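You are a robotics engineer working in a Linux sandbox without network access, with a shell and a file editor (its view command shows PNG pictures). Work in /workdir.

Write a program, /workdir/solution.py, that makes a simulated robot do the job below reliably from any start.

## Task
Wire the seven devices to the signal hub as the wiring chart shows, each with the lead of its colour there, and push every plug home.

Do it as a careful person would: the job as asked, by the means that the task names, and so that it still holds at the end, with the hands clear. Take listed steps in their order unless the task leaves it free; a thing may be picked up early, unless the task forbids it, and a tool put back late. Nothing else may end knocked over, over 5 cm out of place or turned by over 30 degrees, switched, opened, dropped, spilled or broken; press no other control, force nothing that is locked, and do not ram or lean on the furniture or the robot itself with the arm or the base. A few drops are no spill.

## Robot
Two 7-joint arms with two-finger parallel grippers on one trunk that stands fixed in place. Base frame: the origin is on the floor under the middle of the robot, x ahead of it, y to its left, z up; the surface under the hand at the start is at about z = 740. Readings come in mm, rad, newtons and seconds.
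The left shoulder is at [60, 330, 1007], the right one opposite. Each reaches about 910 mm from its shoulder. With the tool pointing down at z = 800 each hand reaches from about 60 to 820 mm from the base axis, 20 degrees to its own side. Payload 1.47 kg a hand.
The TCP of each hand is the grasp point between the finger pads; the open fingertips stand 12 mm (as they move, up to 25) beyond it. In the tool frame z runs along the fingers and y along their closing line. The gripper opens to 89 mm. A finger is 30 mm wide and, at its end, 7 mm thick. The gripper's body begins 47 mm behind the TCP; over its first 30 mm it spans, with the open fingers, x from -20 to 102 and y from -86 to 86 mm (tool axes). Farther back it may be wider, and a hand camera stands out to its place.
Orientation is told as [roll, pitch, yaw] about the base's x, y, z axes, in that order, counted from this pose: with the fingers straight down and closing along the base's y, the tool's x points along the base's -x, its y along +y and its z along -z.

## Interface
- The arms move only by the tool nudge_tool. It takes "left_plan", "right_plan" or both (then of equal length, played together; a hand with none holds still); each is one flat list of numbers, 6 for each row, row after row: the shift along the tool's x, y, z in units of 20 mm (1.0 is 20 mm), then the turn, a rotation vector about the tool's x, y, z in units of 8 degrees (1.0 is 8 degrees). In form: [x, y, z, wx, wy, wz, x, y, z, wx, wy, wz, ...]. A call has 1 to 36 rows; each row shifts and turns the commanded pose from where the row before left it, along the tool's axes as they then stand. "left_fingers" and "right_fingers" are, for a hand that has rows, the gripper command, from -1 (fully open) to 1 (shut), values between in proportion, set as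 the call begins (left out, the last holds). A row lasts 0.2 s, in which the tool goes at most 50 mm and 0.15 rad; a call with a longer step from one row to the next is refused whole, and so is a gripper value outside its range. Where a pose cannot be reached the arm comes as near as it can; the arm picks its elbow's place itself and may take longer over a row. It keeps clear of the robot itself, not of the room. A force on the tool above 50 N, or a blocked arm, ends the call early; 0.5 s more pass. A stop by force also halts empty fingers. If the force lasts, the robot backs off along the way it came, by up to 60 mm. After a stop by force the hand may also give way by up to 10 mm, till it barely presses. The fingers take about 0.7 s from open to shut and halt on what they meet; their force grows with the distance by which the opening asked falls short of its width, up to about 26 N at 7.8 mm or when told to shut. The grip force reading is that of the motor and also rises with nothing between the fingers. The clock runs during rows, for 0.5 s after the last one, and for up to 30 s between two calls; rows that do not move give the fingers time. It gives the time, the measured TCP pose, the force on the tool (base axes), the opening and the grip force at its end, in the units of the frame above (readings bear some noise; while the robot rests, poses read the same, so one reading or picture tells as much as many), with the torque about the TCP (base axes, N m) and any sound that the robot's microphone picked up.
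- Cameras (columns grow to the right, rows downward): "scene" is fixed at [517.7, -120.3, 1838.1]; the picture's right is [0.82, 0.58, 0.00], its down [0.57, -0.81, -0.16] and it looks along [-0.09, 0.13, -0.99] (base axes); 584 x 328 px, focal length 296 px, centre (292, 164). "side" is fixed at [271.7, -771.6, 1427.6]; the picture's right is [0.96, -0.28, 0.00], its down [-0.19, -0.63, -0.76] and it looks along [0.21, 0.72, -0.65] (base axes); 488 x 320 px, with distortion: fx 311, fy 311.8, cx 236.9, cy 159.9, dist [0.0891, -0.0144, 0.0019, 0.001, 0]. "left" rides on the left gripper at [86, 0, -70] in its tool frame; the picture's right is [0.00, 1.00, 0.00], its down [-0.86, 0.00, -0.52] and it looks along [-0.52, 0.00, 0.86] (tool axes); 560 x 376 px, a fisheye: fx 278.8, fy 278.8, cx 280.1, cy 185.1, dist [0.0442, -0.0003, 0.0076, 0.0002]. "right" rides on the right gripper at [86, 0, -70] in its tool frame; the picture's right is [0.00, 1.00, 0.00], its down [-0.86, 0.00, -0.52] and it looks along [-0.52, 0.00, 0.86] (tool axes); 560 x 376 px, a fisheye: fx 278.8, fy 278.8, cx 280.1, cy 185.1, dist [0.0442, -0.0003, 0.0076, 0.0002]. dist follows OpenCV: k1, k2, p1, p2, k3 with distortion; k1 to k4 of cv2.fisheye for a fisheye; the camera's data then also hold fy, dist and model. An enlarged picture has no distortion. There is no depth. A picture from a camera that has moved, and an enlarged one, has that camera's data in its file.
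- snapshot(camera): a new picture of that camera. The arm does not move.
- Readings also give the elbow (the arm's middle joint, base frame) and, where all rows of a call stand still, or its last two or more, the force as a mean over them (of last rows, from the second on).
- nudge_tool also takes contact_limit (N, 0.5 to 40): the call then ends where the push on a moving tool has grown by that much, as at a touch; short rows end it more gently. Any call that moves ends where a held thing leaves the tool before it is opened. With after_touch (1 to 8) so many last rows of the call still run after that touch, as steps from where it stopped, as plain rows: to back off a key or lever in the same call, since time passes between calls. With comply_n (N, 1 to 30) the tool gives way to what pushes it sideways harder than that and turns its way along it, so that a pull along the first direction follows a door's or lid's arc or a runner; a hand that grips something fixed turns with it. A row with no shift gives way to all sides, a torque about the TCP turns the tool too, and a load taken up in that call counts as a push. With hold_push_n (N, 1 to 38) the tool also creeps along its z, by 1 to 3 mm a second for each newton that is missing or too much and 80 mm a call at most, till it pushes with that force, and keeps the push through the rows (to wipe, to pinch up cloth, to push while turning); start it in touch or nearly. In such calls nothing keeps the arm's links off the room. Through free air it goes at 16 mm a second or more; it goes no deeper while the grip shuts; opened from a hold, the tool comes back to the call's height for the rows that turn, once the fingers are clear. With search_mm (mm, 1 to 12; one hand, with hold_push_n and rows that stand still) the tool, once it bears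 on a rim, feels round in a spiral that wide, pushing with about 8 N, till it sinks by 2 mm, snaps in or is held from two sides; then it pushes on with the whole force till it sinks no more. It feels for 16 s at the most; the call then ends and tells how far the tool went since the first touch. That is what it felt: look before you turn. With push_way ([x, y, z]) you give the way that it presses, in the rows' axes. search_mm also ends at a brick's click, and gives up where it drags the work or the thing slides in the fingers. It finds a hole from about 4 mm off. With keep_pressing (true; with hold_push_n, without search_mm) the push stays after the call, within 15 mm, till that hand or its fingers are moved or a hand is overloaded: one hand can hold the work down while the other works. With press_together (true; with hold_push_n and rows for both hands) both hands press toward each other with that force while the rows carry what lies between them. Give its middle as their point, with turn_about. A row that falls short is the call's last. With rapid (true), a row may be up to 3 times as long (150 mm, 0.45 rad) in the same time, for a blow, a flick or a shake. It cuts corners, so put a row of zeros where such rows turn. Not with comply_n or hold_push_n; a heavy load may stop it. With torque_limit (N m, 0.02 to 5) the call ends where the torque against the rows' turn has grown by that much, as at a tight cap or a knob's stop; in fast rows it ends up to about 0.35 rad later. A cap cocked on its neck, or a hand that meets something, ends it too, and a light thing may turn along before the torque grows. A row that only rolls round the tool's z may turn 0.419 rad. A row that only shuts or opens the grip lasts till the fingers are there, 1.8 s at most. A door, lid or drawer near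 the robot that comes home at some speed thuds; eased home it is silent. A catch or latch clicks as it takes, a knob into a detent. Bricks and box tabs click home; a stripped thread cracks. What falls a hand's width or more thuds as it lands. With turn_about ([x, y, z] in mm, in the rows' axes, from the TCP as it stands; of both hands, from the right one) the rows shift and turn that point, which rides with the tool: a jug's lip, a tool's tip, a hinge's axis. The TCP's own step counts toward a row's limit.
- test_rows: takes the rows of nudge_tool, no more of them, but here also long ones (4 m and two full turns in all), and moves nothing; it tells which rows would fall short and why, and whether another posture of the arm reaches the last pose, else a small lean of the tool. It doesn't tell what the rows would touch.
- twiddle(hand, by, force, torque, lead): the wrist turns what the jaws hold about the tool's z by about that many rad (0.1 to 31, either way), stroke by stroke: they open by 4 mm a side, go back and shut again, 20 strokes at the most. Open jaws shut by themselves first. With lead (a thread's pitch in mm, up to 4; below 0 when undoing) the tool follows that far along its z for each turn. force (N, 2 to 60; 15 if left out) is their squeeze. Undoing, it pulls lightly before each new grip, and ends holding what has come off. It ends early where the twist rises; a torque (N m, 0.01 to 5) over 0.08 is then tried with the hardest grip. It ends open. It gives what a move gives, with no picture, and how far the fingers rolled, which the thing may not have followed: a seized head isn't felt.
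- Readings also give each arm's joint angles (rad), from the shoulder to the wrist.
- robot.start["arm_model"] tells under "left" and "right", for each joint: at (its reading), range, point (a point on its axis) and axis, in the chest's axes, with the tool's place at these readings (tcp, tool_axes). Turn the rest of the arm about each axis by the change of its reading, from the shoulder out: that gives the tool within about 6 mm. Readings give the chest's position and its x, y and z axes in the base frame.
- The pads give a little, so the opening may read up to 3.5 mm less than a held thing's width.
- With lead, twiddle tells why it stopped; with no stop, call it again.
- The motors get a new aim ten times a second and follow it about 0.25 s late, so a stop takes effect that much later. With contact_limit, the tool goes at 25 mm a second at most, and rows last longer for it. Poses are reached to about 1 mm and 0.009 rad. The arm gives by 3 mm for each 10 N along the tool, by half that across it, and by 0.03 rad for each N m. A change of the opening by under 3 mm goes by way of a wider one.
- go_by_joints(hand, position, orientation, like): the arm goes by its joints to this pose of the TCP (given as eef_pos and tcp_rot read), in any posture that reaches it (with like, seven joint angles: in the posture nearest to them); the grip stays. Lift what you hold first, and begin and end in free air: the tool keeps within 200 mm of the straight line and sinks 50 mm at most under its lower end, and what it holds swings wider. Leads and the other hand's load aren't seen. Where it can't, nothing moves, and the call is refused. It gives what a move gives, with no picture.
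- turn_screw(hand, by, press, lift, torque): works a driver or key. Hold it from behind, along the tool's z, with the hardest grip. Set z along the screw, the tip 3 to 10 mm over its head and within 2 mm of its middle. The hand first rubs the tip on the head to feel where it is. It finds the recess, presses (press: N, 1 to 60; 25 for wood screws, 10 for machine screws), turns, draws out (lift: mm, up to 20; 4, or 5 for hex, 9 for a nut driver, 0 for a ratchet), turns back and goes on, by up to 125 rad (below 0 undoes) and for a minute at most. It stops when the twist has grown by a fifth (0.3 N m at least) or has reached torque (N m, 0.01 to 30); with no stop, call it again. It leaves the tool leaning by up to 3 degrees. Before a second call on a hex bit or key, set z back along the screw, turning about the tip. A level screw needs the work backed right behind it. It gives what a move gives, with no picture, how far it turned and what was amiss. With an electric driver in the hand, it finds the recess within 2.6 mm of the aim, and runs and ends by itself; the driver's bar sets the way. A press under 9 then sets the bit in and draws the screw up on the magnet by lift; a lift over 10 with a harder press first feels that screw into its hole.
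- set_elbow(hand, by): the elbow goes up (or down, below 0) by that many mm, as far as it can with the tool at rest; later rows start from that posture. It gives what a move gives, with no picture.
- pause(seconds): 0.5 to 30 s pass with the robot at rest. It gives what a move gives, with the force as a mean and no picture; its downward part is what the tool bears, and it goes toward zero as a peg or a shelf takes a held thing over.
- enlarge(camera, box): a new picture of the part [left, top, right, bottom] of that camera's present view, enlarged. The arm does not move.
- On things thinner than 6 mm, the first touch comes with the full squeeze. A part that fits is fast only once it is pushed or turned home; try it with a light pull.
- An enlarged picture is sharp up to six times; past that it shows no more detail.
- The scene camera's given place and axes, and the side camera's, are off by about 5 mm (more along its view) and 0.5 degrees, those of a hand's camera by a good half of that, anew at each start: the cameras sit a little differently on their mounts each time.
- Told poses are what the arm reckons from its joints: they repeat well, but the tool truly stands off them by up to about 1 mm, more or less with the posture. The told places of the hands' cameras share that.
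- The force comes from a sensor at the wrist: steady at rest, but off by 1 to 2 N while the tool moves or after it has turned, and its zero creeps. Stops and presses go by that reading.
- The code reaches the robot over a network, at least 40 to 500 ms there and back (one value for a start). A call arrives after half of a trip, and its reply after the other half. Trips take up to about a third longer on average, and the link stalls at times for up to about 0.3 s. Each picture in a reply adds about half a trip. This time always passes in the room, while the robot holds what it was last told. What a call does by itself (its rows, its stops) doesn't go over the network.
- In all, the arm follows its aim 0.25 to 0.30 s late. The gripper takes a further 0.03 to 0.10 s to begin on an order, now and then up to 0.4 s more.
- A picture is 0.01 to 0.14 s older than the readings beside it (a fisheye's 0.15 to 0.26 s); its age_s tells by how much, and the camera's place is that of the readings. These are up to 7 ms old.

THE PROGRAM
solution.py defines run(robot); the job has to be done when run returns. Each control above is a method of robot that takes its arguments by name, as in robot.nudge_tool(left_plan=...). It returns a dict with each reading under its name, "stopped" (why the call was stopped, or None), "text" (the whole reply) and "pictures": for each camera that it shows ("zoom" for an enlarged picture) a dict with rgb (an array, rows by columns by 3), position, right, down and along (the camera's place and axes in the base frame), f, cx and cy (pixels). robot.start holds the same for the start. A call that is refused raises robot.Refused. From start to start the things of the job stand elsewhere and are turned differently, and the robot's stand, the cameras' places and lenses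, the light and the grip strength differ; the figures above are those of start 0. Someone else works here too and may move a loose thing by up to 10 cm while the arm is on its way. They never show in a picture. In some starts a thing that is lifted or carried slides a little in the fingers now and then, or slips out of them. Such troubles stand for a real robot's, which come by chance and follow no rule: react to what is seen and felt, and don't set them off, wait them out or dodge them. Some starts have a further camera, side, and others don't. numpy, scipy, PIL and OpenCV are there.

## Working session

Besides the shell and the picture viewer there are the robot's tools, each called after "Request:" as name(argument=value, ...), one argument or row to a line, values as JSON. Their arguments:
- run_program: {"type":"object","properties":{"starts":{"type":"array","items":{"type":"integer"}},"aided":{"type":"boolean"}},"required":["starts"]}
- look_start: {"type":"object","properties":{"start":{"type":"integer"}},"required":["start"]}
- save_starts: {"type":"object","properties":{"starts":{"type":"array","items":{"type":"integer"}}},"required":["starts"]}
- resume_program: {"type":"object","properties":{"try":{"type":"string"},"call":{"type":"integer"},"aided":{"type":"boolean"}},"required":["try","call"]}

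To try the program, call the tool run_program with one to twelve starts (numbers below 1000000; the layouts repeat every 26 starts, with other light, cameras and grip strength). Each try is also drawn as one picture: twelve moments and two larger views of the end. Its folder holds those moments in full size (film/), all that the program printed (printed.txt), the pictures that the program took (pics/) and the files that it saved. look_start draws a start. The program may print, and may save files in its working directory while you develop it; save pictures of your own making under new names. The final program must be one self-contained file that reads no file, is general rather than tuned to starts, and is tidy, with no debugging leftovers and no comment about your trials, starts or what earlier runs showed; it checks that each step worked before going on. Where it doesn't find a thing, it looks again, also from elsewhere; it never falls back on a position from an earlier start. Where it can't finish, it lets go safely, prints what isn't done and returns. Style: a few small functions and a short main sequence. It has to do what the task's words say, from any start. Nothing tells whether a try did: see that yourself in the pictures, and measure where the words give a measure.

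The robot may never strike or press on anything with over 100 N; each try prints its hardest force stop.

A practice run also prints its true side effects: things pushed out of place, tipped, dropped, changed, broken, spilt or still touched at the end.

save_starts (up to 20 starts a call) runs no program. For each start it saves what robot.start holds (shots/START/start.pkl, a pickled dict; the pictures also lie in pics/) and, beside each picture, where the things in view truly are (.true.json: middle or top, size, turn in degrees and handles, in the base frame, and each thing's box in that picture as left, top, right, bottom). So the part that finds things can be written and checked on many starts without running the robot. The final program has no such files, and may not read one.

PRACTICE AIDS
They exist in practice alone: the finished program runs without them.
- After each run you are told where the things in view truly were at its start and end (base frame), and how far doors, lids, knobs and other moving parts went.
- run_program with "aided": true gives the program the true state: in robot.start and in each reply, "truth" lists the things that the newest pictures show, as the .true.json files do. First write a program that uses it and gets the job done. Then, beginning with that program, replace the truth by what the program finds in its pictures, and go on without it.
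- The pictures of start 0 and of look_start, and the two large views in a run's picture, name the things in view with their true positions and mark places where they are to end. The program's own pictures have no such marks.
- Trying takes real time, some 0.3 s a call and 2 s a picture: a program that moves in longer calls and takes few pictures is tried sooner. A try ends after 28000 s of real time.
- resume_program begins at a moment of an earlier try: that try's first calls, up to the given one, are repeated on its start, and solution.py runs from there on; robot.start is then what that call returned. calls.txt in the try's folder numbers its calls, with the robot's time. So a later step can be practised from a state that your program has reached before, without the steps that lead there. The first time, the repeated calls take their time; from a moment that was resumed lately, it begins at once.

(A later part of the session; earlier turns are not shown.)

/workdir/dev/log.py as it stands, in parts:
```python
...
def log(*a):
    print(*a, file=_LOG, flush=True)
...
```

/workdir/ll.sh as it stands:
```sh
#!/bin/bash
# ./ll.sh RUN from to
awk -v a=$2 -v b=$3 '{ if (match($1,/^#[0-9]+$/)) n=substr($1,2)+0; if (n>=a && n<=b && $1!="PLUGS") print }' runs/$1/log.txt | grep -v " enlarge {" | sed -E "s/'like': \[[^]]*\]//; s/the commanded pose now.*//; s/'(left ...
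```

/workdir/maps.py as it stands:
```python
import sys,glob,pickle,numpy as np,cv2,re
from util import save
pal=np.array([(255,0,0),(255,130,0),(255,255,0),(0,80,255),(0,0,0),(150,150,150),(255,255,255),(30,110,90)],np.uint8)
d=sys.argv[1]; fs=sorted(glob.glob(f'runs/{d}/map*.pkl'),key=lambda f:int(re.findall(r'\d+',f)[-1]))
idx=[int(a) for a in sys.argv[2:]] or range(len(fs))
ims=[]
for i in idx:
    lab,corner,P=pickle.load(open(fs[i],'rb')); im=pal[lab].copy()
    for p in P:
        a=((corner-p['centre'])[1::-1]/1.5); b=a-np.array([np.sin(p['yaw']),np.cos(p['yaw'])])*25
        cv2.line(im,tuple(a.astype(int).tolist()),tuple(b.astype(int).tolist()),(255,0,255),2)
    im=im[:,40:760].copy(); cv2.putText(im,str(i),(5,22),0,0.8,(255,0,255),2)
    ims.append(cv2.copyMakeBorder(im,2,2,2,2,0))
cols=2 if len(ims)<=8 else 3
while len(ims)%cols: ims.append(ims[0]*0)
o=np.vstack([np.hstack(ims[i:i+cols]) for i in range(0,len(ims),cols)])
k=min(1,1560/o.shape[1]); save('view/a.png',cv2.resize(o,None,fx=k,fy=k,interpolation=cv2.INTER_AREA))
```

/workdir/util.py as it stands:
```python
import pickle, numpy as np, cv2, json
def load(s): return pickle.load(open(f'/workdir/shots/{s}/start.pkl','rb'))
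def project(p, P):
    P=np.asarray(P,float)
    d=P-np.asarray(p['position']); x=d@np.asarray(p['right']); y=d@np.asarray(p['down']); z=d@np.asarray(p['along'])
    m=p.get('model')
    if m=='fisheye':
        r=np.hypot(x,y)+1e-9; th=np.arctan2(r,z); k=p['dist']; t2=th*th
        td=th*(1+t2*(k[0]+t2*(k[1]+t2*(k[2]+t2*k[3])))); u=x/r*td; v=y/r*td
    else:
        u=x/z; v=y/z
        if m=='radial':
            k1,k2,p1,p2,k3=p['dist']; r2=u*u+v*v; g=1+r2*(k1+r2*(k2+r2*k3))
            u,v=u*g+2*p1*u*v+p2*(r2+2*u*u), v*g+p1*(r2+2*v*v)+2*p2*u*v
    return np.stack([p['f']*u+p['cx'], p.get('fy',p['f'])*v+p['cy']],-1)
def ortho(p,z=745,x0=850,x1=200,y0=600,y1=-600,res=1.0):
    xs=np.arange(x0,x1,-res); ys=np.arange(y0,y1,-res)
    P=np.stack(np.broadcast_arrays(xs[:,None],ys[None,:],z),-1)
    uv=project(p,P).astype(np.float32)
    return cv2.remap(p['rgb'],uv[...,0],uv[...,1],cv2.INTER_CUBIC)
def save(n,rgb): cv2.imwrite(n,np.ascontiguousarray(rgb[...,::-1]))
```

View /workdir/runs/024_start43/film.png

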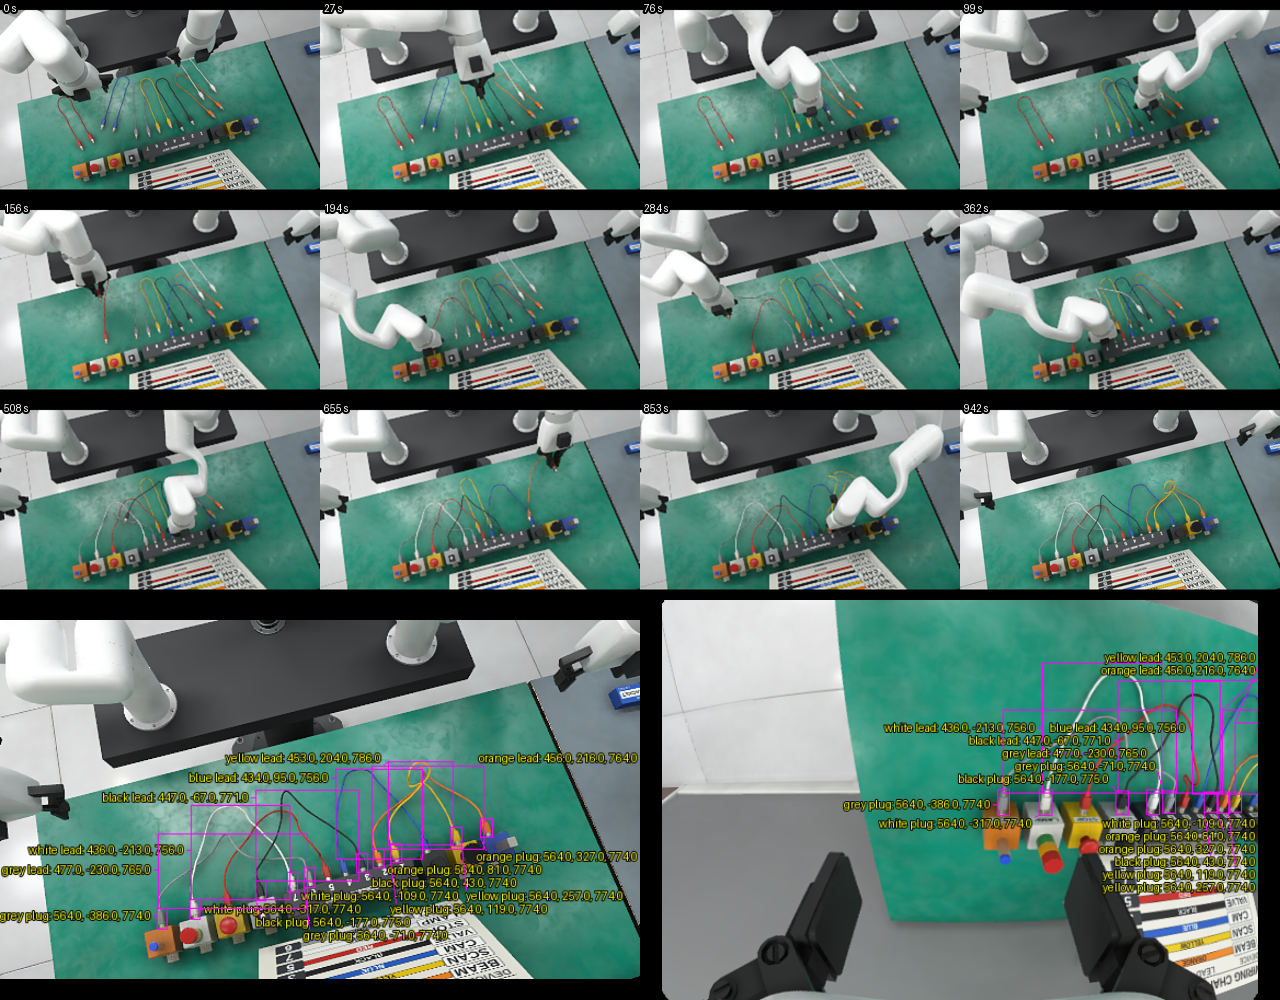

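```bash
cd /workdir && cat src/e_fit.py; ./ll.sh 024_start43 475 520 230; ls runs/024_start43/home* | tail -40 | tr '\n' ' '; cat newfit.py
```

```text
# ---------------------------------------------------------------- a plug from close by

PLUG_COLLAR, PLUG_TIP = 21.0, 30.4             # from the middle of the body; the plug goes in up to its collar
PLUG_IN_HAND = np.array([-1.3, 0.0, 22.4])     # that middle in the tool frame
TILT = 0.17                                    # the hand leans back from a plug that it holds by this much


def body_edges():
    """Points on the edges of a plug's eight-sided body. Each has a place and a tangent, both as a length along the plug
    and a complex number across it, then the way it faces, and the least cosine of that to the view at which it shows."""
    corners = np.outer(1j ** np.arange(4), [7.5 + 5j, 5 + 7.5j]).ravel()
    edges = []
    for k, (corner, side) in enumerate(zip(corners, np.roll(corners, -1) - corners)):
        way = side / abs(side)
        edges += [(a, corner, 1, 0, np.exp(1j * np.pi * (k + 0.5) / 4), -0.38) for a in (-7, 0, 7)]
        for share in (0.2, 0.5, 0.8) if abs(side) > 5 else (0.5,):
            edges += [(a, corner + share * side, 0, way, -1j * way, least) for a, least in ((-11, -1), (11, 0))]
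    return edges


def round_edges():
    """The same for the outlines of boot, collar and pin, seen from behind and above."""
    edges = []
    for s in (-1, 1):
        edges += [(a, s * (7.07 + 0.17 * a), 1, 0.17 * s, 1, -1) for a in (-20, -18, -16)]
        edges += [(a, s * radius, 1, 0, 1, -1) for a, radius in ((19, 7), (29.5, 4))]
        for a, radius, turns in ((-21, 3.5, (0.3, 0.9)), (PLUG_COLLAR, 7, (0.7, 0.9, 1.1, 1.3)),
                                 (PLUG_TIP, 4, (0.1, 0.3, 0.5, 0.7, 0.9, 1.1))):
            edges += [(a, 1j * radius * way, 0, way, 1, -1) for way in np.exp(1j * s * np.array(turns))]
    return edges


PLUG_EDGES = np.array([(*edge, False) for edge in body_edges()] + [(*edge, True) for edge in round_edges()]).T


def plug_outline(picture, poses):
    """For each pose (x, y, z, yaw, pitch, roll): the pixels of a plug's edges, their tangents, and whether they show."""
    along, across, forward, sideways, facing, least, is_round = PLUG_EDGES
    axes = pose_axes(poses[:, 3], poses[:, 4])
    view = np.einsum("ni,nij->nj", picture["position"] - poses[:, :3], axes) @ [[0], [1], [1j]]
    roll = np.where(is_round, view / 1j / abs(view), np.exp(1j * poses[:, 5:]))

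    def pixels(along, across):
        points = np.stack(np.broadcast_arrays(along.real, (across * roll).real, (across * roll).imag), -1)
        return project(picture, poses[:, None, :3] + points @ axes.swapaxes(1, 2))

    places = pixels(along, across)
    tangents = (pixels(along + forward / 10, across + sideways / 10) - places) @ [10, 10j]
    return places, tangents, np.cos(np.angle(facing * roll / view)) >= least.real


def fit_plug(picture, guess, spread):
    """The pose near the guessed (x, y, z, yaw, pitch) at which a plug's edges fit the picture, and how well they do."""
    down, right = np.gradient(np.log(blur(picture["rgb"], 1.3) + 15), axis=(0, 1))
    lines = ((down - 1j * right) ** 2).sum(2)          # points at twice the angle of the edge through each pixel
    lines = np.dstack([lines.real, lines.imag]) / (abs(lines)[..., None] + 4e-4)
    scale = picture["f"] / np.linalg.norm(guess[:3] - picture["position"])
    coarse, fine = blur(lines, 0.8 * scale), blur(lines, 0.25 * scale)

    def agreement(poses, field):
        places, tangents, shown = plug_outline(picture, poses)
        lengths = (sample(field, places) @ [1, -1j] * tangents ** 2 / abs(tangents)).real * shown
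        distances = np.linalg.norm(poses[:, :3] - picture["position"], axis=1)
        return lengths.sum(1) * distances / picture["f"] / 70 - 0.004 * (((poses[:, :5] - guess) / spread) ** 2).sum(1)

    def refine(pitch, roll):
        start = np.r_[guess[:4], guess[4] + pitch * spread[4], roll]
        rough, _ = maximise(lambda poses: agreement(poses, coarse), start, [*spread, 0.1], tries=600, rounds=6)
        return maximise(lambda poses: agreement(poses, fine), rough, np.r_[spread, 0.4] / 4, tries=200)

    pose, fit = max((refine(*start) for start in product((-1.5, 0, 1.5), (0, np.pi / 4))), key=lambda found: found[1])
    return pose[:5], fit


def at_height(picture, point, height):
    """The place at this height that the picture shows where it shows the point."""
    sight = point - picture["position"]
    return point + sight * (height - point[2]) / sight[2]


def look_closely(hand, part, pattern):
    """A close picture of a part, its colour map, and the part as found in it."""
    picture = hand.look(part.centre, 65)
    colours = ColourMap([picture], part.centre[:2] + 66, (132, 132))
    leads = LEADS if pattern is plug_pattern else [part.lead]
    for seen in distinct([found for found in colours.find(pattern, leads) if np.linalg.norm(found.centre - part.centre) < 25]):
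        if seen.lead == part.lead:
            return picture, colours, seen
    raise Trouble(f"the {part.lead} lead is not where it was seen")


def measure_plug(hand, plug):
    """A loose plug as it lies under the hand, pointing either way, and the colour map around it."""
    picture, colours, seen = look_closely(hand, plug, plug_pattern)
    guesses = np.r_[seen.centre, seen.yaw, 0], np.r_[seen.centre + 8 * heading(seen.yaw), seen.yaw + np.pi, 0]
    pose, fit = max((fit_plug(picture, guess, [5, 5, 0.7, 0.12, 0.12]) for guess in guesses), key=lambda found: found[1])
    if fit < 0.35:
        raise Trouble(f"the {plug.lead} plug cannot be made out")
    pitch = np.clip(pose[4], -0.3, 0.15)
    return Part(plug.lead, at_height(picture, pose[:3], TABLE + PLUG_RADIUS + 15 * abs(pitch)), pose[3], fit, pitch), colours


def aim(hand, socket):
    """The hand's pose with the held plug level and its tip at the socket, and the camera's line of sight to that tip."""
    held = hand.position + hand.axes @ PLUG_IN_HAND
    picture = hand.look(held + 20 * X, 45)
    pose, _ = fit_plug(picture, np.r_[held, 0, 0], [5, 0.6, 2, 0.015, 0.12])
    mouth, _ = maximise(lambda centres: ring_contrast(picture, centres), socket.centre, [0.01, 2.5, 2.5])
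    level = pose_axes(0.0, pose[4]).T
    tip = pose[:3] + pose_axes(*pose[3:]) @ (PLUG_TIP * X)
    sight = level @ (tip - picture["position"])
    return (replace(hand.pose, position=mouth + level @ (hand.position - tip), tilt=hand.pose.tilt - pose[4]),
            sight / np.linalg.norm(sight))


def inspect(hand, socket):
    """Notes whether a plug is in the socket and how far from home it is (endlessly, if its colour is wrong); gives its middle."""
    home = socket.centre - PLUG_COLLAR * X
    picture = hand.look(home - 10 * X, 55)
    pose, fit = fit_plug(picture, np.r_[home, 0, 0], [3, 1.5, 0.5, 0.02, 0.02])
    ring, _ = maximise(lambda centres: ring_contrast(picture, centres, plugged=True), socket.centre, [0.01, 2.5, 2.5], tries=600)
    collar = at_height(picture, pose[:3] + pose_axes(*pose[3:]) @ (PLUG_COLLAR * X), ring[2])
    body = project(picture, grid(pose[:3] + [4, 2, PLUG_RADIUS], -X, -Y, (8, 5)))
    own = sample((classify(picture["rgb"]) == LEADS.index(socket.lead)).astype(np.float32), body).mean()
    socket.seated, socket.gap = fit > 0.38, ring[0] - collar[0] if own > 0.4 else np.inf
    return pose[:3]
   #475 t886 l rows4 {} at [538.4, 258.3, 886.3] [0.002, -0.176, 0.004] F[0.2, 0.5, 0.0] op26.0 J[-1.26, 0.91, 1.64, 2.2, -1.13, 1.14, -2.22]  
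IN 258.0
STEP 20 call 475
   #476 t889 l rows11 {f: 0.42, f: 0.42} at [523.5, 261.1, 939.7] [0.0, -0.295, -0.005] F[-0.1, 0.1, 0.0] op26.0 J[-1.45, 0.9, 1.85, 2.29, -1.13, 1.13, -2.21]  
   #476 t889 r rows11 {f: 0.42, f: 0.42} at [522.5, -123.7, 939.9] [0.0, -0.299, -0.003] F[0.1, 0.2, -0.5] op26.0 J[-0.96, 0.92, 1.75, 2.13, -1.21, 1.26, -1.9]  
fine orange 328.0 0.65 0.1
fine yellow 258.0 0.61 -0.3
fine blue 188.0 0.6 0.2
HOME red -32.0 0.6 1.7
fine grey -70.0 0.6 0.0
fine white -108.0 0.59 -0.2
fine black -176.0 0.6 -0.0
   #484 t898 l rows7 {f: 0.42, f: 0.42} at [522.6, 66.2, 940.4] [-0.003, -0.302, 0.003] F[0.2, -0.1, -0.4] op26.0 J[-0.78, 0.71, 1.59, 2.04, -1.07, 1.12, -1.89]  
   #484 t898 r rows7 {f: 0.42, f: 0.42} at [522.7, -319.8, 940.2] [0.0, -0.3, 0.003] F[0.2, 0.2, -0.2] op26.0 J[-1.53, 1.13, 1.89, 2.3, -1.26, 1.29, -2.28]  
fine yellow 120.0 0.62 -0.1
fine orange 82.0 0.61 -0.3
fine black 44.0 0.59 -0.1
fine blue 6.0 0.58 -0.1
HOME red -32.0 0.63 1.4
fine red -247.0 0.64 -0.4
fine white -317.0 0.58 -1.1
fine grey -387.0 0.61 -0.3
NOTE press r red -32.0
   #493 t908 l rows12 {} at [399.0, 449.6, 1100.3] [0.004, -0.002, 0.0] F[0.0, -0.4, 0.1] op26.0 J[-1.78, 1.12, 2.3, 1.96, -0.82, 1.96, -2.63]  
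   #493 t908 r rows12 {} at [541.7, -31.9, 866.9] [0.0, -0.171, -0.002] F[0.3, 0.0, -0.1] op26.0 J[-0.51, 1.02, 1.44, 1.85, -1.23, 1.27, -1.85]  
HOME red -32.0 0.51 3.7
   #495 t910 r rows3 {} at [551.9, -31.5, 820.5] [0.0, -0.171, -0.002] F[0.2, -0.2, -0.3] op26.0 J[-0.47, 1.09, 1.36, 1.84, -1.31, 1.22, -1.83]  
   #496 t913 r rows9 {'contact_limit': 4} at [550.4, -33.0, 795.3] [0.0, -0.169, 0.005] F[0.1, 0.3, -0.2] op26.0 J[-0.46, 1.11, 1.31, 1.86, -1.35, 1.17, -1.82]  
   #497 t914 r rows2 {f: 1.0} at [550.3, -33.0, 795.4] [0.0, -0.169, 0.005] F[-0.3, 0.3, -0.1] op15.1 J[-0.46, 1.11, 1.31, 1.86, -1.35, 1.17, -1.82]  
   #498 t916 r rows10 {'contact_limit': 19.0} at [551.4, -32.7, 795.3] [-0.002, -0.162, 0.007] F[-0.9, -0.6, 1.9] op14.8 J[-0.45, 1.11, 1.31, 1.84, -1.34, 1.18, -1.83] stopped in row 7 (right hand): the force on the tool changed b
   #499 t918 r rows2 {f: 0.42} at [551.6, -33.0, 795.0] [-0.004, -0.171, 0.007] F[0.2, 0.0, 0.3] op26.0 J[-0.45, 1.1, 1.31, 1.85, -1.35, 1.17, -1.82]  
   #500 t919 r rows4 {} at [537.4, -33.3, 885.2] [-0.004, -0.173, 0.005] F[0.3, -0.1, -0.1] op26.0 J[-0.52, 0.98, 1.48, 1.86, -1.19, 1.28, -1.86]  
STEP 21 call 500
   #501 t922 l rows9 {f: 0.42, f: 0.42} at [521.7, 261.4, 939.7] [0.0, -0.3, 0.0] F[0.2, -0.3, -0.1] op26.0 J[-1.4, 1.06, 1.88, 2.29, -1.24, 1.27, -2.15]  
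   #501 t922 r rows9 {f: 0.42, f: 0.42} at [522.3, -124.3, 939.5] [0.002, -0.295, 0.0] F[0.0, -0.2, 0.1] op26.0 J[-0.96, 0.92, 1.75, 2.13, -1.21, 1.26, -1.91]  
fine orange 328.0 0.65 -0.1
fine yellow 258.0 0.62 -0.4
fine blue 188.0 0.63 -0.1
HOME red -32.0 0.64 0.8
fine grey -70.0 0.59 0.0
fine white -108.0 0.58 -0.2
fine black -176.0 0.6 0.1
   #509 t930 l rows7 {f: 0.42, f: 0.42} at [523.2, 65.2, 940.1] [0.0, -0.3, 0.0] F[-0.4, -0.1, -0.2] op26.0 J[-0.75, 0.87, 1.66, 2.02, -1.19, 1.25, -1.84]  
   #509 t930 r rows7 {f: 0.42, f: 0.42} at [522.0, -319.3, 940.2] [0.002, -0.298, 0.0] F[0.2, 0.1, 0.2] op26.0 J[-1.53, 1.13, 1.89, 2.3, -1.26, 1.3, -2.28]  
fine yellow 120.0 0.6 -0.1
fine orange 82.0 0.61 -1.0
fine black 44.0 0.59 -0.6
fine blue 6.0 0.6 0.0
HOME red -32.0 0.64 0.9
fine red -247.0 0.63 -0.1
fine white -317.0 0.57 -1.1
fine grey -387.0 0.6 -0.6
   #518 t940 l rows10 {f: -1.0, f: -1.0} at [400.3, 450.1, 1100.1] [-0.003, -0.005, -0.005] F[-0.2, 0.0, 0.0] op88.7 J[-1.71, 1.19, 2.31, 1.95, -0.87, 2.03, -2.59]  
   #518 t940 r rows10 {f: -1.0, f: -1.0} at [399.1, -449.4, 1099.1] [-0.002, -0.003, 0.002] F[0.1, -0.2, 0.0] op88.7 J[-1.81, 1.1, 2.29, 1.97, -0.81, 1.94, -2.65]  
   #519 t941 l rows0 {'hand': 'left'} at [400.2, 449.9, 1100.1] [-0.002, -0.004, -0.004] F[0.0, 0.1, -0.2] op88.7 J[-1.64, 1.25, 2.34, 1.94, -0.91, 2.09, -2.54]  
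   #520 t942 r rows0 {'hand': 'right'} at [400.2, -450.5, 1100.2] [0.0, -0.003, 0.002] F[0.3, -0.4, 0.0] op88.7 J[-1.65, 1.25, 2.34, 1.94, -0.91, 2.09, -2.54]  
runs/024_start43/home222.pkl runs/024_start43/home224.pkl runs/024_start43/home225.pkl runs/024_start43/home226.pkl runs/024_start43/home227.pkl runs/024_start43/home228.pkl runs/024_start43/home229.pkl runs/024_start43/home230.pkl runs/024_start43/home231.pkl runs/024_start43/home477.pkl runs/024_start43/home478.pkl runs/024_start43/home479.pkl runs/024_start43/home480.pkl runs/024_start43/home481.pkl runs/024_start43/home482.pkl runs/024_start43/home483.pkl runs/024_start43/home485.pkl runs/024_start43/home486.pkl runs/024_start43/home487.pkl runs/024_start43/home488.pkl runs/024_start43/home489.pkl runs/024_start43/home490.pkl runs/024_start43/home491.pkl runs/024_start43/home492.pkl runs/024_start43/home494.pkl runs/024_start43/home502.pkl runs/024_start43/home503.pkl runs/024_start43/home504.pkl runs/024_start43/home505.pkl runs/024_start43/home506.pkl runs/024_start43/home507.pkl runs/024_start43/home508.pkl runs/024_start43/home510.pkl runs/024_start43/home511.pkl runs/024_start43/home512.pkl runs/024_start43/home513.pkl runs/024_start43/home514.pkl runs/024_start43/home515.pkl runs/024_start43/home516.pkl runs/024_start43/home517.pkl import glob,re,sys,time
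exec(open('/workdir/old/src_018/a_core.py').read()); exec(open('/workdir/old/src_018/b_row.py').read())
import pickle
PLUG_TIP, PLUG_PIN = 30.4, 9.4
P=dict(eps=0.02,s1=1.3,s2=0.25,prior=0.004,floor=-1.0, coarse=0.8)

def plug_edges():
    """Points on a plug's edges, as (place along it, place across it, tangent along, tangent across, way it faces, how far round it shows, round)."""
    corners = np.outer(1j ** np.arange(4), [7.5 + 5j, 5 + 7.5j]).ravel()
    edges = []
    for before, corner, after in zip(np.roll(corners, 1), corners, np.roll(corners, -1)):
        side = after - corner
        edges += [(a, corner, 1, 0, -1j*((corner-before)/abs(corner-before)+side/abs(side)), -0.38, 0) for a in (-7, 0, 7)]
        for share in ((0.2, 0.5, 0.8) if abs(side) > 5 else (0.5,)):
            edges += [(a, corner + share * side, 0, side/abs(side), -1j * side, seen, 0) for a, seen in ((-11, -1), (11, 0))]
    for s in (-1, 1):
        edges += [(a, s * (7.07 + 0.17 * a), 1, 0.17 * s, 1, -1, 1) for a in (-20, -18, -16)]
        edges += [(a, s * r, 1, 0, 1, -1, 1) for a, r in ((19, 7), (29.5, 4))]
        for a, radius, turns in ((-21, 3.5, (0.3, 0.9)), (PLUG_TIP - PLUG_PIN, 7, (0.7, 0.9, 1.1, 1.3)), (PLUG_TIP, 4, (0.1, 0.3, 0.5, 0.7, 0.9, 1.1))):
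            edges += [(a, 1j * radius * np.exp(1j * s * t), 0, np.exp(1j * s * t), 1, -1, 1) for t in turns]
    return np.array(edges).T

def edge_field(rgb):
    image = np.log(blur(rgb, P['s1']) + 15)
    gy, gx = np.gradient(image, axis=(0, 1))
    field = ((gx + 1j * gy) ** 2).sum(2)
    return field / (abs(field) + P['eps'] ** 2)

def outline(picture, poses):
    along, across, forward, sideways, facing, limit, smooth = plug_edges()
    axes = pose_axes(poses[:, 3], poses[:, 4])
    view = np.einsum("ni,nij->nj", picture["position"] - poses[:, :3], axes) @ [[0], [1], [1j]]
    roll = np.where(smooth.real > 0, view / 1j / abs(view), np.exp(1j * poses[:, 5:]))
    def pixels(a, c):
        points = np.stack(np.broadcast_arrays(a.real, (c * roll).real, (c * roll).imag), -1)
        return project(picture, poses[:, None, :3] + points @ axes.swapaxes(1, 2))
    places = pixels(along, across)
    tangents = (pixels(along + 0.1 * forward, across + 0.1 * sideways) - places) @ [1, 1j]
    shown = np.cos(np.angle(facing * roll / view)) >= limit.real
    scale = picture['f'] / np.linalg.norm(picture['position'] - poses[:, :3], axis=1)[:,None]
    return places, -(tangents / abs(tangents)) ** 2, shown * abs(tangents) / scale / 0.1

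def fit_plug(picture, guesses, spread):
    field = edge_field(picture["rgb"]); field = np.dstack([field.real, field.imag]).astype(np.float32)
    scale = picture["f"] / np.linalg.norm(guesses[0][:3] - picture["position"])
    fields = blur(field, P['coarse'] * scale), blur(field, P['s2'] * scale)
    def agreement(poses, field, guess):
        places, normals, shown = outline(picture, poses)
        fit = np.maximum((sample(field, places) @ [1, -1j] * normals).real, P['floor'])
        return (fit * shown).sum(1) / 70 - P['prior'] * (((poses - guess) / spread) ** 2).sum(1)
    fits = []
    for guess in guesses:
        rough, _ = maximise(lambda poses: agreement(poses, fields[0], guess), guess, spread, tries=1000, rounds=6)
        fits.append(maximise(lambda poses: agreement(poses, fields[1], guess), rough, np.array(spread) / 4))
    return fits

def run_one(f):
    pic, old, guess = pickle.load(open(f,'rb'))
    kind=re.search(r'(hover|aim|home)\d',f)[1]
    spread={'hover':[4,4,0.7,0.12,0.07,0.2],'aim':[5,0.6,2,0.015,0.12,0.05],'home':[3,1.5,0.5,0.02,0.02,0.3]}[kind]
    G=[np.r_[guess[:3],guess[3]+t,guess[4],r] for t in ((0,np.pi) if kind=='hover' else (0,)) for r in (0,np.pi/4)]
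    fits=fit_plug(pic,G,spread)
    return f,old,guess,fits
def draw(c,pose,name,w=260,h=360):
    im=c['rgb'].copy(); uv,_,sh=outline(c,pose[None]); uv=uv[0][sh[0]>0]
    for u in uv: cv2.circle(im,tuple((u+.5).astype(int).tolist()),1,(255,0,255),-1)
    m=(uv.mean(0)+.5).astype(int); m=np.clip(m,[w//2,h//2],[im.shape[1]-w//2,im.shape[0]-h//2])
    im=im[m[1]-h//2:m[1]+h//2,m[0]-w//2:m[0]+w//2].copy(); cv2.putText(im,name,(3,14),0,0.45,(255,255,255),1); return im
def sheet(ims,cols=6):
    from util import save
    while len(ims)%cols: ims.append(ims[0]*0)
    save('view/a.png',np.vstack([np.hstack(ims[i:i+cols]) for i in range(0,len(ims),cols)]))
def files(pats): return [f for a in pats for f in sorted(glob.glob('runs/'+a+'.pkl'),key=lambda f:(f.split('/')[1],int(re.findall(r'\d+',f)[-1])))]
np.set_printoptions(suppress=True,precision=1,linewidth=200)
if __name__=='__main__':
    ims=[]; t=time.time()
    for f in files(sys.argv[1:]):
        f,old,guess,fits=run_one(f); pose,s=max(fits,key=lambda x:x[1]); n=f[5:-4].replace('start','')
        print(n,pose[:3]-guess[:3],np.degrees(pose[3:]-np.r_[guess[3:],0]),np.round([x[1] for x in fits],2).tolist())
        ims.append(draw(pickle.load(open(f,'rb'))[0],pose,n+' %.2f'%s))
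    print(time.time()-t); sheet(ims)
```

```bash
cd /workdir && cat > homeview.py <<'E'
import sys, pickle, cv2, numpy as np
from util import save
ims=[]
for a in sys.argv[1:]:
    pic, pose, guess = pickle.load(open(f'runs/{a}.pkl','rb'))
    im=pic['rgb']; print(a, im.shape, pose[:3]-guess[:3])
    im=cv2.resize(im,(420,420)).copy(); cv2.putText(im,a,(3,14),0,0.45,(255,255,255),1); ims.append(im)
while len(ims)%3: ims.append(ims[0]*0)
save('view/a.png',np.vstack([np.hstack(ims[i:i+3]) for i in range(0,len(ims),3)]))
E
python3 homeview.py 024_start43/home480 024_start43/home489 024_start43/home494 024_start43/home505 024_start43/home514 024_start43/home515; ./ll.sh 024_start43 80 87 330
```

```text
024_start43/home480 (560, 560, 3) [-3.20640796 -0.28855876  0.37060675]
024_start43/home489 (560, 560, 3) [-2.29392273  1.09710502  0.02999   ]
024_start43/home494 (560, 560, 3) [-5.20102261 -0.06243957 -0.1467075 ]
024_start43/home505 (560, 560, 3) [-2.37208001 -0.4480197   0.06878064]
024_start43/home514 (560, 560, 3) [-1.61567977  0.82544154  0.00865318]
024_start43/home515 (560, 560, 3) [-1.17207528  0.53749873 -0.01914286]
   #80 t159 r rows10 {} at [485.8, -31.5, 895.1] [0.0, -0.171, -0.002] F[-0.2, 0.2, 0.0] op14.8 J[-0.48, 0.42, 1.22, 2.07, -0.67, 0.89, -2.04]  
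   #81 t161 r rows7 {} at [515.5, -32.2, 791.0] [0.0, -0.166, 0.007] F[-0.3, 0.0, 0.0] op14.8 J[-0.25, 0.66, 0.92, 2.01, -0.94, 0.77, -1.91]  
aim [ 1.2 -0.3 -2.1] [0.2 2.2] 0.64
   #83 t163 r rows5 {} at [538.9, -33.0, 801.5] [-0.001, -0.124, 0.004] F[-0.1, 0.1, -0.1] op14.8 J[-0.24, 0.71, 0.93, 1.9, -0.87, 0.85, -2.0]  
   #84 t165 r rows12 {'contact_limit': 3} at [546.0, -32.7, 796.8] [-0.002, -0.126, 0.004] F[0.3, 0.2, -0.1] op14.8 J[-0.23, 0.74, 0.91, 1.87, -0.88, 0.85, -2.01] stopped in row 7 (right hand): the force on the tool changed by as much as was asked; 
   #85 t168 r rows10 {'contact_limit': 19.0} at [555.0, -32.4, 796.6] [0.0, -0.124, 0.003] F[-0.8, -0.3, -0.6] op14.8 J[-0.22, 0.75, 0.9, 1.84, -0.88, 0.86, -2.03] stopped in row 10 (right hand): the force on the tool changed by as much as was asked; 
   #86 t169 r rows2 {f: 0.42} at [555.9, -32.9, 796.7] [0.0, -0.124, 0.003] F[0.0, 0.0, -0.2] op26.0 J[-0.22, 0.76, 0.9, 1.84, -0.88, 0.86, -2.03]  
   #87 t171 r rows4 {} at [540.3, -33.1, 886.9] [0.002, -0.129, 0.004] F[0.0, 0.0, -0.3] op26.0 J[-0.33, 0.58, 1.06, 1.86, -0.7, 0.98, -2.12]  
IN -32.0
STEP 3 call 87
```

View /workdir/view/a.png

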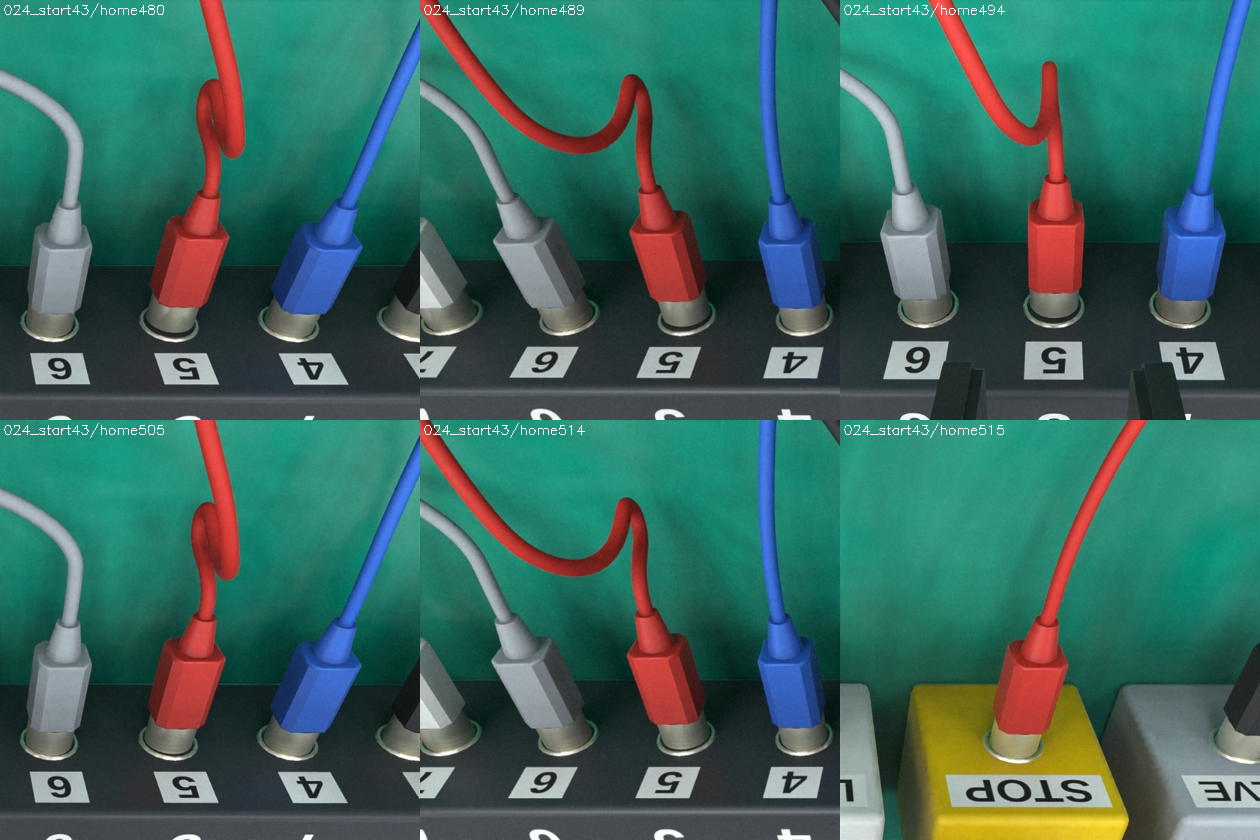

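```bash
cd /workdir && grep -E "^(fine|HOME) red" runs/024_start43/log.txt; grep -n -B1 -E "^(fine|HOME) red -32" runs/024_start43/log.txt | head -6 | cut -c1-150; python3 - <<'E'
import glob,re,numpy as np
g=[]
for f in sorted(glob.glob('runs/02[3-4]*/log.txt')+glob.glob('runs/019*/log.txt')):
    for l in open(f):
        m=re.match(r'(fine|HOME) (\w+) (\S+) (\S+) (\S+)',l)
        if m and float(m[4])>0.38:
            g.append(float(m[5]))
            if float(m[5])>0.5: print(f,l.strip())
g=np.array(g); g=g[np.isfinite(g)]; print(len(g),np.percentile(g,[1,10,50,90,99]))
E
python3 maps.py 024_start43 3 4 9 10 12 13 16 18 19
```

```text
fine red -32.0 0.63 0.1
fine red -32.0 0.62 0.2
fine red -247.0 0.63 -0.7
HOME red -32.0 0.6 1.7
HOME red -32.0 0.63 1.4
fine red -247.0 0.64 -0.4
HOME red -32.0 0.51 3.7
HOME red -32.0 0.64 0.8
HOME red -32.0 0.64 0.9
fine red -247.0 0.63 -0.1
325-   #219 enlarge {'camera': 'right', 'box': [324, 54, 439, 169]} 
326:fine red -32.0 0.63 0.1
--
343-   #228 enlarge {'camera': 'left', 'box': [115, 53, 229, 167]} 
344:fine red -32.0 0.62 0.2
--
runs/019_start34/log.txt HOME blue -43.0 0.58 0.7
runs/019_start34/log.txt fine blue -43.0 0.61 0.6
runs/023_start36/log.txt HOME red 17.0 0.59 0.6
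runs/023_start36/log.txt fine red 17.0 0.61 0.6
runs/023_start36/log.txt fine red 17.0 0.62 0.6
runs/024_start43/log.txt HOME red -32.0 0.6 1.7
runs/024_start43/log.txt HOME red -32.0 0.63 1.4
runs/024_start43/log.txt HOME red -32.0 0.51 3.7
runs/024_start43/log.txt HOME red -32.0 0.64 0.8
runs/024_start43/log.txt HOME red -32.0 0.64 0.9
283 [-1.3  -0.9  -0.2   0.3   0.99]
```

View /workdir/view/a.png

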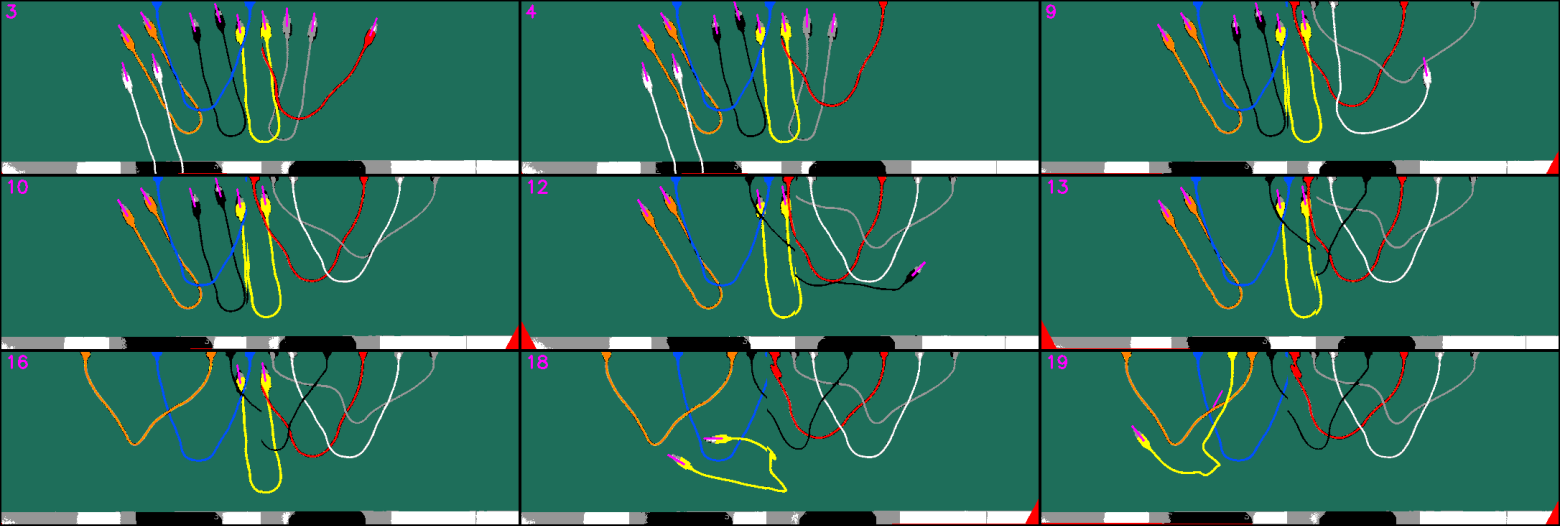

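```bash
cd /workdir && ls dev; cat dev/tug.py; ./ll.sh 024_start43 396 432 250; python3 -c "
import pickle; print(pickle.load(open('runs/024_start43/state475.pkl','rb')))"; ls shots | head -30; python3 -c "
import json; d=json.load(open('shots/0/pics/000_scene.true.json')); print(str(d)[:1200])"
```

```text
e1.py
e2.py
e3.py
e4.py
log.py
main1.py
reach.py
survey.py
tug.py

STATE=([([631.6308139191589, 276.0023161490114, 772.5], 'orange', True), ([631.6308139191589, 205.5023161490114, 773.0], 'yellow', True), ([631.6308139191589, 135.0023161490114, 772.5], 'blue', False), ([631.6308139191589, 68.4941166766055, 773.0], 'yellow', True), ([631.6308139191589, 29.9941166766055, 773.0], 'orange', True), ([631.6308139191589, -8.0058833233945, 773.0], 'black', True), ([631.6308139191589, -46.5058833233945, 773.0], 'blue', False), ([631.6308139191589, -81.92631449769152, 773.0], 'red', True), ([631.6308139191589, -119.92631449769152, 773.0], 'grey', False), ([631.6308139191589, -157.92631449769152, 773.0], 'white', False), ([631.6308139191589, -225.92631449769152, 772.5], 'black', True), ([631.6308139191589, -296.216333821935, 774.0], 'red', True), ([631.6308139191589, -366.216333821935, 773.0], 'white', False), ([631.6308139191589, -435.716333821935, 774.0], 'grey', False)], [[-1.4900600066248002, 0.9968967936215691, 2.5830109200194955], [-1.1600569806011687, 0.3836661780650252, 4.471783998471636]])
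def run(robot):
    hands, b = resumed(robot, STATE)
    b.failures.append(("grey", np.array([531,-204,747.5])))
    try: b.lift(hands[1], "grey")
    except Trouble: b.setbacks+=1; b.let_go()
    wire_all(b)
    move_hands({hand: [hand.parked] for hand in hands}, opening=FULL_OPENING)
PICK  r yellow [510. -40.] 7
   #398 t733 l rows10 {} at [400.2, 450.2, 1098.5] [-0.004, -0.002, 0.0] F[0.0, 0.1, 0.1] op26.0 J[-1.66, 1.24, 2.33, 1.94, -0.9, 2.08, -2.54]  
   #398 t733 r rows10 {} at [490.6, -41.6, 842.2] [-0.004, -0.169, 0.131] F[0.0, 0.2, 0.3] op26.0 J[-0.55, 0.7, 1.28, 2.1, -1.01, 0.92, -1.98]  
hover [509. -43.] 5 1 0.55 1.9
   #400 t736 r rows3 {} at [503.3, -42.7, 796.0] [0.005, -0.188, 0.094] F[0.0, 0.3, -0.1] op26.0 J[-0.45, 0.76, 1.13, 2.08, -1.13, 0.84, -1.89]  
   #401 t738 r rows9 {'contact_limit': 4} at [503.2, -43.7, 769.4] [-0.002, -0.185, 0.087] F[0.1, -0.1, 0.2] op26.0 J[-0.41, 0.81, 1.07, 2.07, -1.2, 0.83, -1.84]  
   #402 t739 r rows2 {f: 1.0} at [503.2, -43.5, 769.4] [-0.002, -0.185, 0.087] F[0.2, 0.1, 0.1] op14.8 J[-0.4, 0.81, 1.07, 2.07, -1.2, 0.83, -1.84]  
GOT 14.8 
   #403 t744 r rows15 {'contact_limit': 5.5} at [483.5, -44.5, 869.0] [-0.002, -0.251, 0.061] F[0.0, -0.1, -1.3] op14.8 J[-0.64, 0.59, 1.38, 2.17, -1.01, 0.89, -1.88] stopped in row 6 (right hand): the force on the tool changed by as much as was aske
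DOWN [503. -44.] from z 869
   #404 t746 r rows5 {} at [502.1, -42.3, 791.0] [0.0, -0.188, 0.091] F[-1.0, 0.1, 2.2] op14.8 J[-0.43, 0.76, 1.12, 2.08, -1.14, 0.84, -1.87]  
   #405 t748 r rows7 {'contact_limit': 3} at [503.9, -42.8, 776.2] [0.0, -0.189, 0.089] F[-0.8, -0.6, 1.9] op14.8 J[-0.4, 0.78, 1.07, 2.07, -1.17, 0.82, -1.85] stopped in row 7 (right hand): the force on the tool changed by as much as was asked; 
   #406 t750 r rows2 {f: 0.42} at [503.5, -43.8, 776.5] [0.0, -0.189, 0.089] F[-0.3, -0.5, 0.7] op26.0 J[-0.41, 0.78, 1.08, 2.08, -1.17, 0.81, -1.85]  
   #407 t751 r rows4 {} at [489.0, -44.5, 865.9] [0.0, -0.189, 0.089] F[0.0, -0.2, -0.3] op26.0 J[-0.59, 0.62, 1.33, 2.11, -0.94, 0.92, -1.98]  
TROUBLE the lead is caught or has slipped
   #408 t754 l rows11 {} at [400.3, 450.0, 1099.6] [-0.004, -0.002, -0.002] F[-0.1, 0.5, 0.1] op26.0 J[-1.66, 1.24, 2.33, 1.94, -0.9, 2.08, -2.55]  
   #408 t754 r rows11 {} at [399.7, -448.2, 1100.8] [0.002, -0.002, 0.0] F[-0.1, -0.1, -0.4] op26.0 J[-1.88, 1.02, 2.27, 1.97, -0.74, 1.87, -2.71]  
   #409 t755 l rows0 {'hand': 'left'} at [399.9, 450.1, 1099.8] [-0.004, -0.002, 0.0] F[0.3, 0.5, 0.0] op26.0 J[-1.65, 1.25, 2.34, 1.94, -0.91, 2.09, -2.54]  
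   #410 t756 r rows0 {'hand': 'right'} at [400.2, -450.0, 1100.3] [0.002, -0.004, 0.0] F[-0.1, -0.2, -0.1] op26.0 J[-1.64, 1.25, 2.34, 1.94, -0.91, 2.1, -2.53]  
STEP 17 call 410
   #411 t758 l rows5 {f: 0.42, f: 0.42} at [381.9, 235.3, 1069.2] [0.009, 0.0, 0.0] F[0.1, 0.4, 0.4] op26.0 J[-1.37, 1.05, 2.3, 2.13, -0.73, 1.81, -2.08]  
   #411 t758 r rows5 {f: 0.42, f: 0.42} at [381.9, -233.5, 1068.3] [-0.004, 0.0, 0.0] F[0.2, -0.2, 0.0] op26.0 J[-1.38, 1.05, 2.3, 2.14, -0.72, 1.8, -2.08]  
   #412 t758 l rows0 {'hand': 'left'} at [382.3, 235.8, 1070.3] [0.005, -0.002, 0.0] F[0.1, 0.1, -0.1] op26.0 J[-1.48, 0.96, 2.31, 2.14, -0.66, 1.73, -2.15]  
   #413 t759 r rows0 {'hand': 'right'} at [382.2, -233.8, 1070.0] [0.0, 0.0, 0.0] F[0.0, -0.1, -0.2] op26.0 J[-1.47, 0.96, 2.31, 2.14, -0.66, 1.73, -2.15]  
PICK cable r yellow [335. -88.] -165
   #418 t763 l rows9 {} at [400.1, 450.7, 1098.3] [-0.003, 0.002, -0.002] F[0.0, 0.4, -0.2] op26.0 J[-1.71, 1.19, 2.31, 1.95, -0.87, 2.03, -2.58]  
   #418 t763 r rows9 {} at [320.2, -92.0, 841.6] [-0.002, 0.001, 0.263] F[-0.1, -0.1, -0.1] op26.0 J[-1.03, 0.78, 1.79, 2.56, -0.93, 1.04, -1.97]  
   #420 t765 r rows3 {} at [332.6, -87.4, 793.3] [-0.002, 0.001, 0.263] F[-0.1, 0.0, -0.1] op26.0 J[-0.86, 0.74, 1.54, 2.54, -1.04, 0.9, -1.94]  
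   #421 t767 r rows9 {'contact_limit': 4} at [331.5, -87.6, 765.7] [0.005, -0.002, 0.264] F[0.0, -0.1, 0.0] op26.0 J[-0.78, 0.75, 1.4, 2.54, -1.12, 0.83, -1.89]  
   #422 t768 r rows3 {f: 1.0} at [332.7, -87.6, 766.7] [-0.002, 0.002, 0.255] F[0.2, 0.2, -0.4] op3.2 J[-0.78, 0.74, 1.41, 2.53, -1.11, 0.84, -1.89]  
GOT 3.2 
   #423 t781 r rows14 {'contact_limit': 6.0} at [330.9, -87.7, 1069.7] [0.0, -0.506, 0.004] F[0.2, -0.2, -0.7] op3.2 J[-1.32, 0.83, 2.58, 2.4, -0.92, 1.44, -1.65]  
   #424 t784 r rows12 {} at [334.2, -87.8, 1320.1] [0.005, -0.995, -0.009] F[0.2, 0.1, -0.6] op3.2 J[-1.38, 0.67, 2.92, 1.94, -1.15, 1.7, -1.82]  
LAND [362. 181.]
   #425 t790 r rows24 {} at [421.5, 181.0, 1320.2] [0.0, -1.0, 0.004] F[0.6, 0.2, -0.7] op3.2 J[-1.48, -0.4, 2.5, 0.97, -0.64, 1.36, -2.05]  
   #426 t794 r rows18 {} at [321.9, 151.1, 1000.3] [0.003, -0.4, -0.002] F[-0.2, -0.1, 0.3] op3.2 J[-1.37, -0.15, 2.54, 1.87, -0.34, 1.01, -1.8]  
DOWN [357.  11.] from z 1000
   #427 t797 r rows12 {} at [357.8, 9.8, 791.1] [-0.003, -0.173, -0.002] F[-0.7, -0.3, 0.7] op3.2 J[-1.61, -0.25, 2.51, 2.41, 0.01, 0.43, -2.22]  
   #428 t799 r rows7 {'contact_limit': 3} at [357.2, 11.9, 770.8] [-0.002, -0.166, 0.0] F[-0.2, 0.1, 0.5] op3.2 J[-1.65, -0.31, 2.57, 2.4, 0.09, 0.38, -2.28]  
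   #429 t801 r rows2 {f: 0.42} at [357.3, 12.0, 770.9] [-0.002, -0.166, 0.0] F[0.0, 0.0, 0.5] op26.0 J[-1.65, -0.31, 2.57, 2.4, 0.09, 0.38, -2.27]  
   #430 t802 r rows4 {} at [342.2, 11.8, 861.4] [0.002, -0.168, 0.0] F[0.4, 0.2, 0.1] op26.0 J[-1.47, -0.01, 2.39, 2.4, -0.21, 0.65, -2.06]  
STEP 18 call 430
   #431 t804 l rows8 {f: 0.42, f: 0.42} at [382.3, 235.7, 1070.5] [-0.003, 0.002, -0.002] F[0.2, 0.7, 0.4] op26.0 J[-1.47, 0.98, 2.31, 2.14, -0.67, 1.74, -2.15]  
   #431 t804 r rows8 {f: 0.42, f: 0.42} at [382.4, -234.5, 1069.9] [0.002, 0.0, 0.003] F[-0.1, 0.1, 0.0] op26.0 J[-1.82, 0.72, 2.43, 2.18, -0.44, 1.55, -2.39]  
   #432 t805 l rows0 {'hand': 'left'} at [382.4, 235.8, 1070.6] [-0.003, 0.002, -0.002] F[0.4, 0.7, 0.5] op26.0 J[-1.47, 0.98, 2.31, 2.14, -0.67, 1.74, -2.15]  
([([582.4489601663173, 328.27937010025227, 772.5], 'orange', True), ([582.4489601663173, 258.27937010025227, 773.0], 'yellow', True), ([582.4489601663173, 187.77937010025227, 772.5], 'blue', True), ([582.4489601663173, 119.87637721165319, 773.0], 'yellow', True), ([582.4489601663173, 81.87637721165319, 773.0], 'orange', True), ([582.4489601663173, 44.37637721165319, 773.0], 'black', True), ([582.4489601663173, 6.3763772116531925, 773.0], 'blue', True), ([582.4489601663173, -31.954103026467877, 773.0], 'red', True), ([582.4489601663173, -69.95410302646788, 773.0], 'grey', True), ([582.4489601663173, -108.45410302646788, 773.0], 'white', True), ([582.4489601663173, -176.45410302646786, 772.5], 'black', True), ([582.4489601663173, -246.55774475436982, 773.5], 'red', True), ([582.4489601663173, -316.5577447543698, 772.5], 'white', True), ([582.4489601663173, -386.5577447543698, 773.0], 'grey', True)], [[0.30753612145043985, -1.321706837544689, 2.316516466833026], [1.1293509597852462, -1.2578140836798657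, 1.8496347136082172]])
0
1
10
11
12
13
14
15
16
17
18
19
2
20
21
22
23
24
25
3
4
5
6
7
8
9
{'time_s': 0.0, 'things': [{'name': 'white lead', 'centre': [414.0, 279.0, 743.0], 'corners': [[322.0, 253.0, 742.0], [339.0, 217.0, 742.0], [526.0, 309.0, 747.0], [501.0, 356.0, 747.0]], 'top_z': 748.0, 'box': [305, 101, 361, 121]}, {'name': 'white plug', 'centre': [522.0, 368.0, 747.0], 'size': [15.0, 15.0, 52.0], 'yaw': -61.0, 'tilt': 90, 'foot_top_z': [740.0, 755.0], 'box': [361, 105, 375, 110]}, {'name': 'white plug', 'centre': [547.0, 320.0, 747.0], 'size': [15.0, 15.0, 52.0], 'yaw': -62.0, 'tilt': 90, 'foot_top_z': [740.0, 755.0], 'box': [360, 119, 374, 124]}, {'name': 'orange lead', 'centre': [355.0, 236.0, 744.0], 'corners': [[263.0, 246.0, 741.0], [450.0, 177.0, 748.0], [477.0, 229.0, 748.0], [276.0, 284.0, 741.0]], 'top_z': 748.0, 'box': [294, 89, 338, 136]}, {'name': 'orange plug', 'centre': [500.0, 222.0, 748.0], 'size': [15.0, 15.0, 52.0], 'yaw': -107.0, 'tilt': 89, 'foot_top_z': [740.0, 755.0], 'box': [337, 129, 347, 140]}, {'name': 'orange plug', 'centre': [473.0, 173.0, 747.0], 'size': [15.0, 15.0, 52.0], 'yaw': -100.0, 'tilt': 90, 'foot_top_z': [740.0, 755.0], 'box': [323, 135, 334, 146]}, {'name': 'black lead', 'centre': [450.0, 39.0, 744.0], 'corners': [[361.0, 
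```

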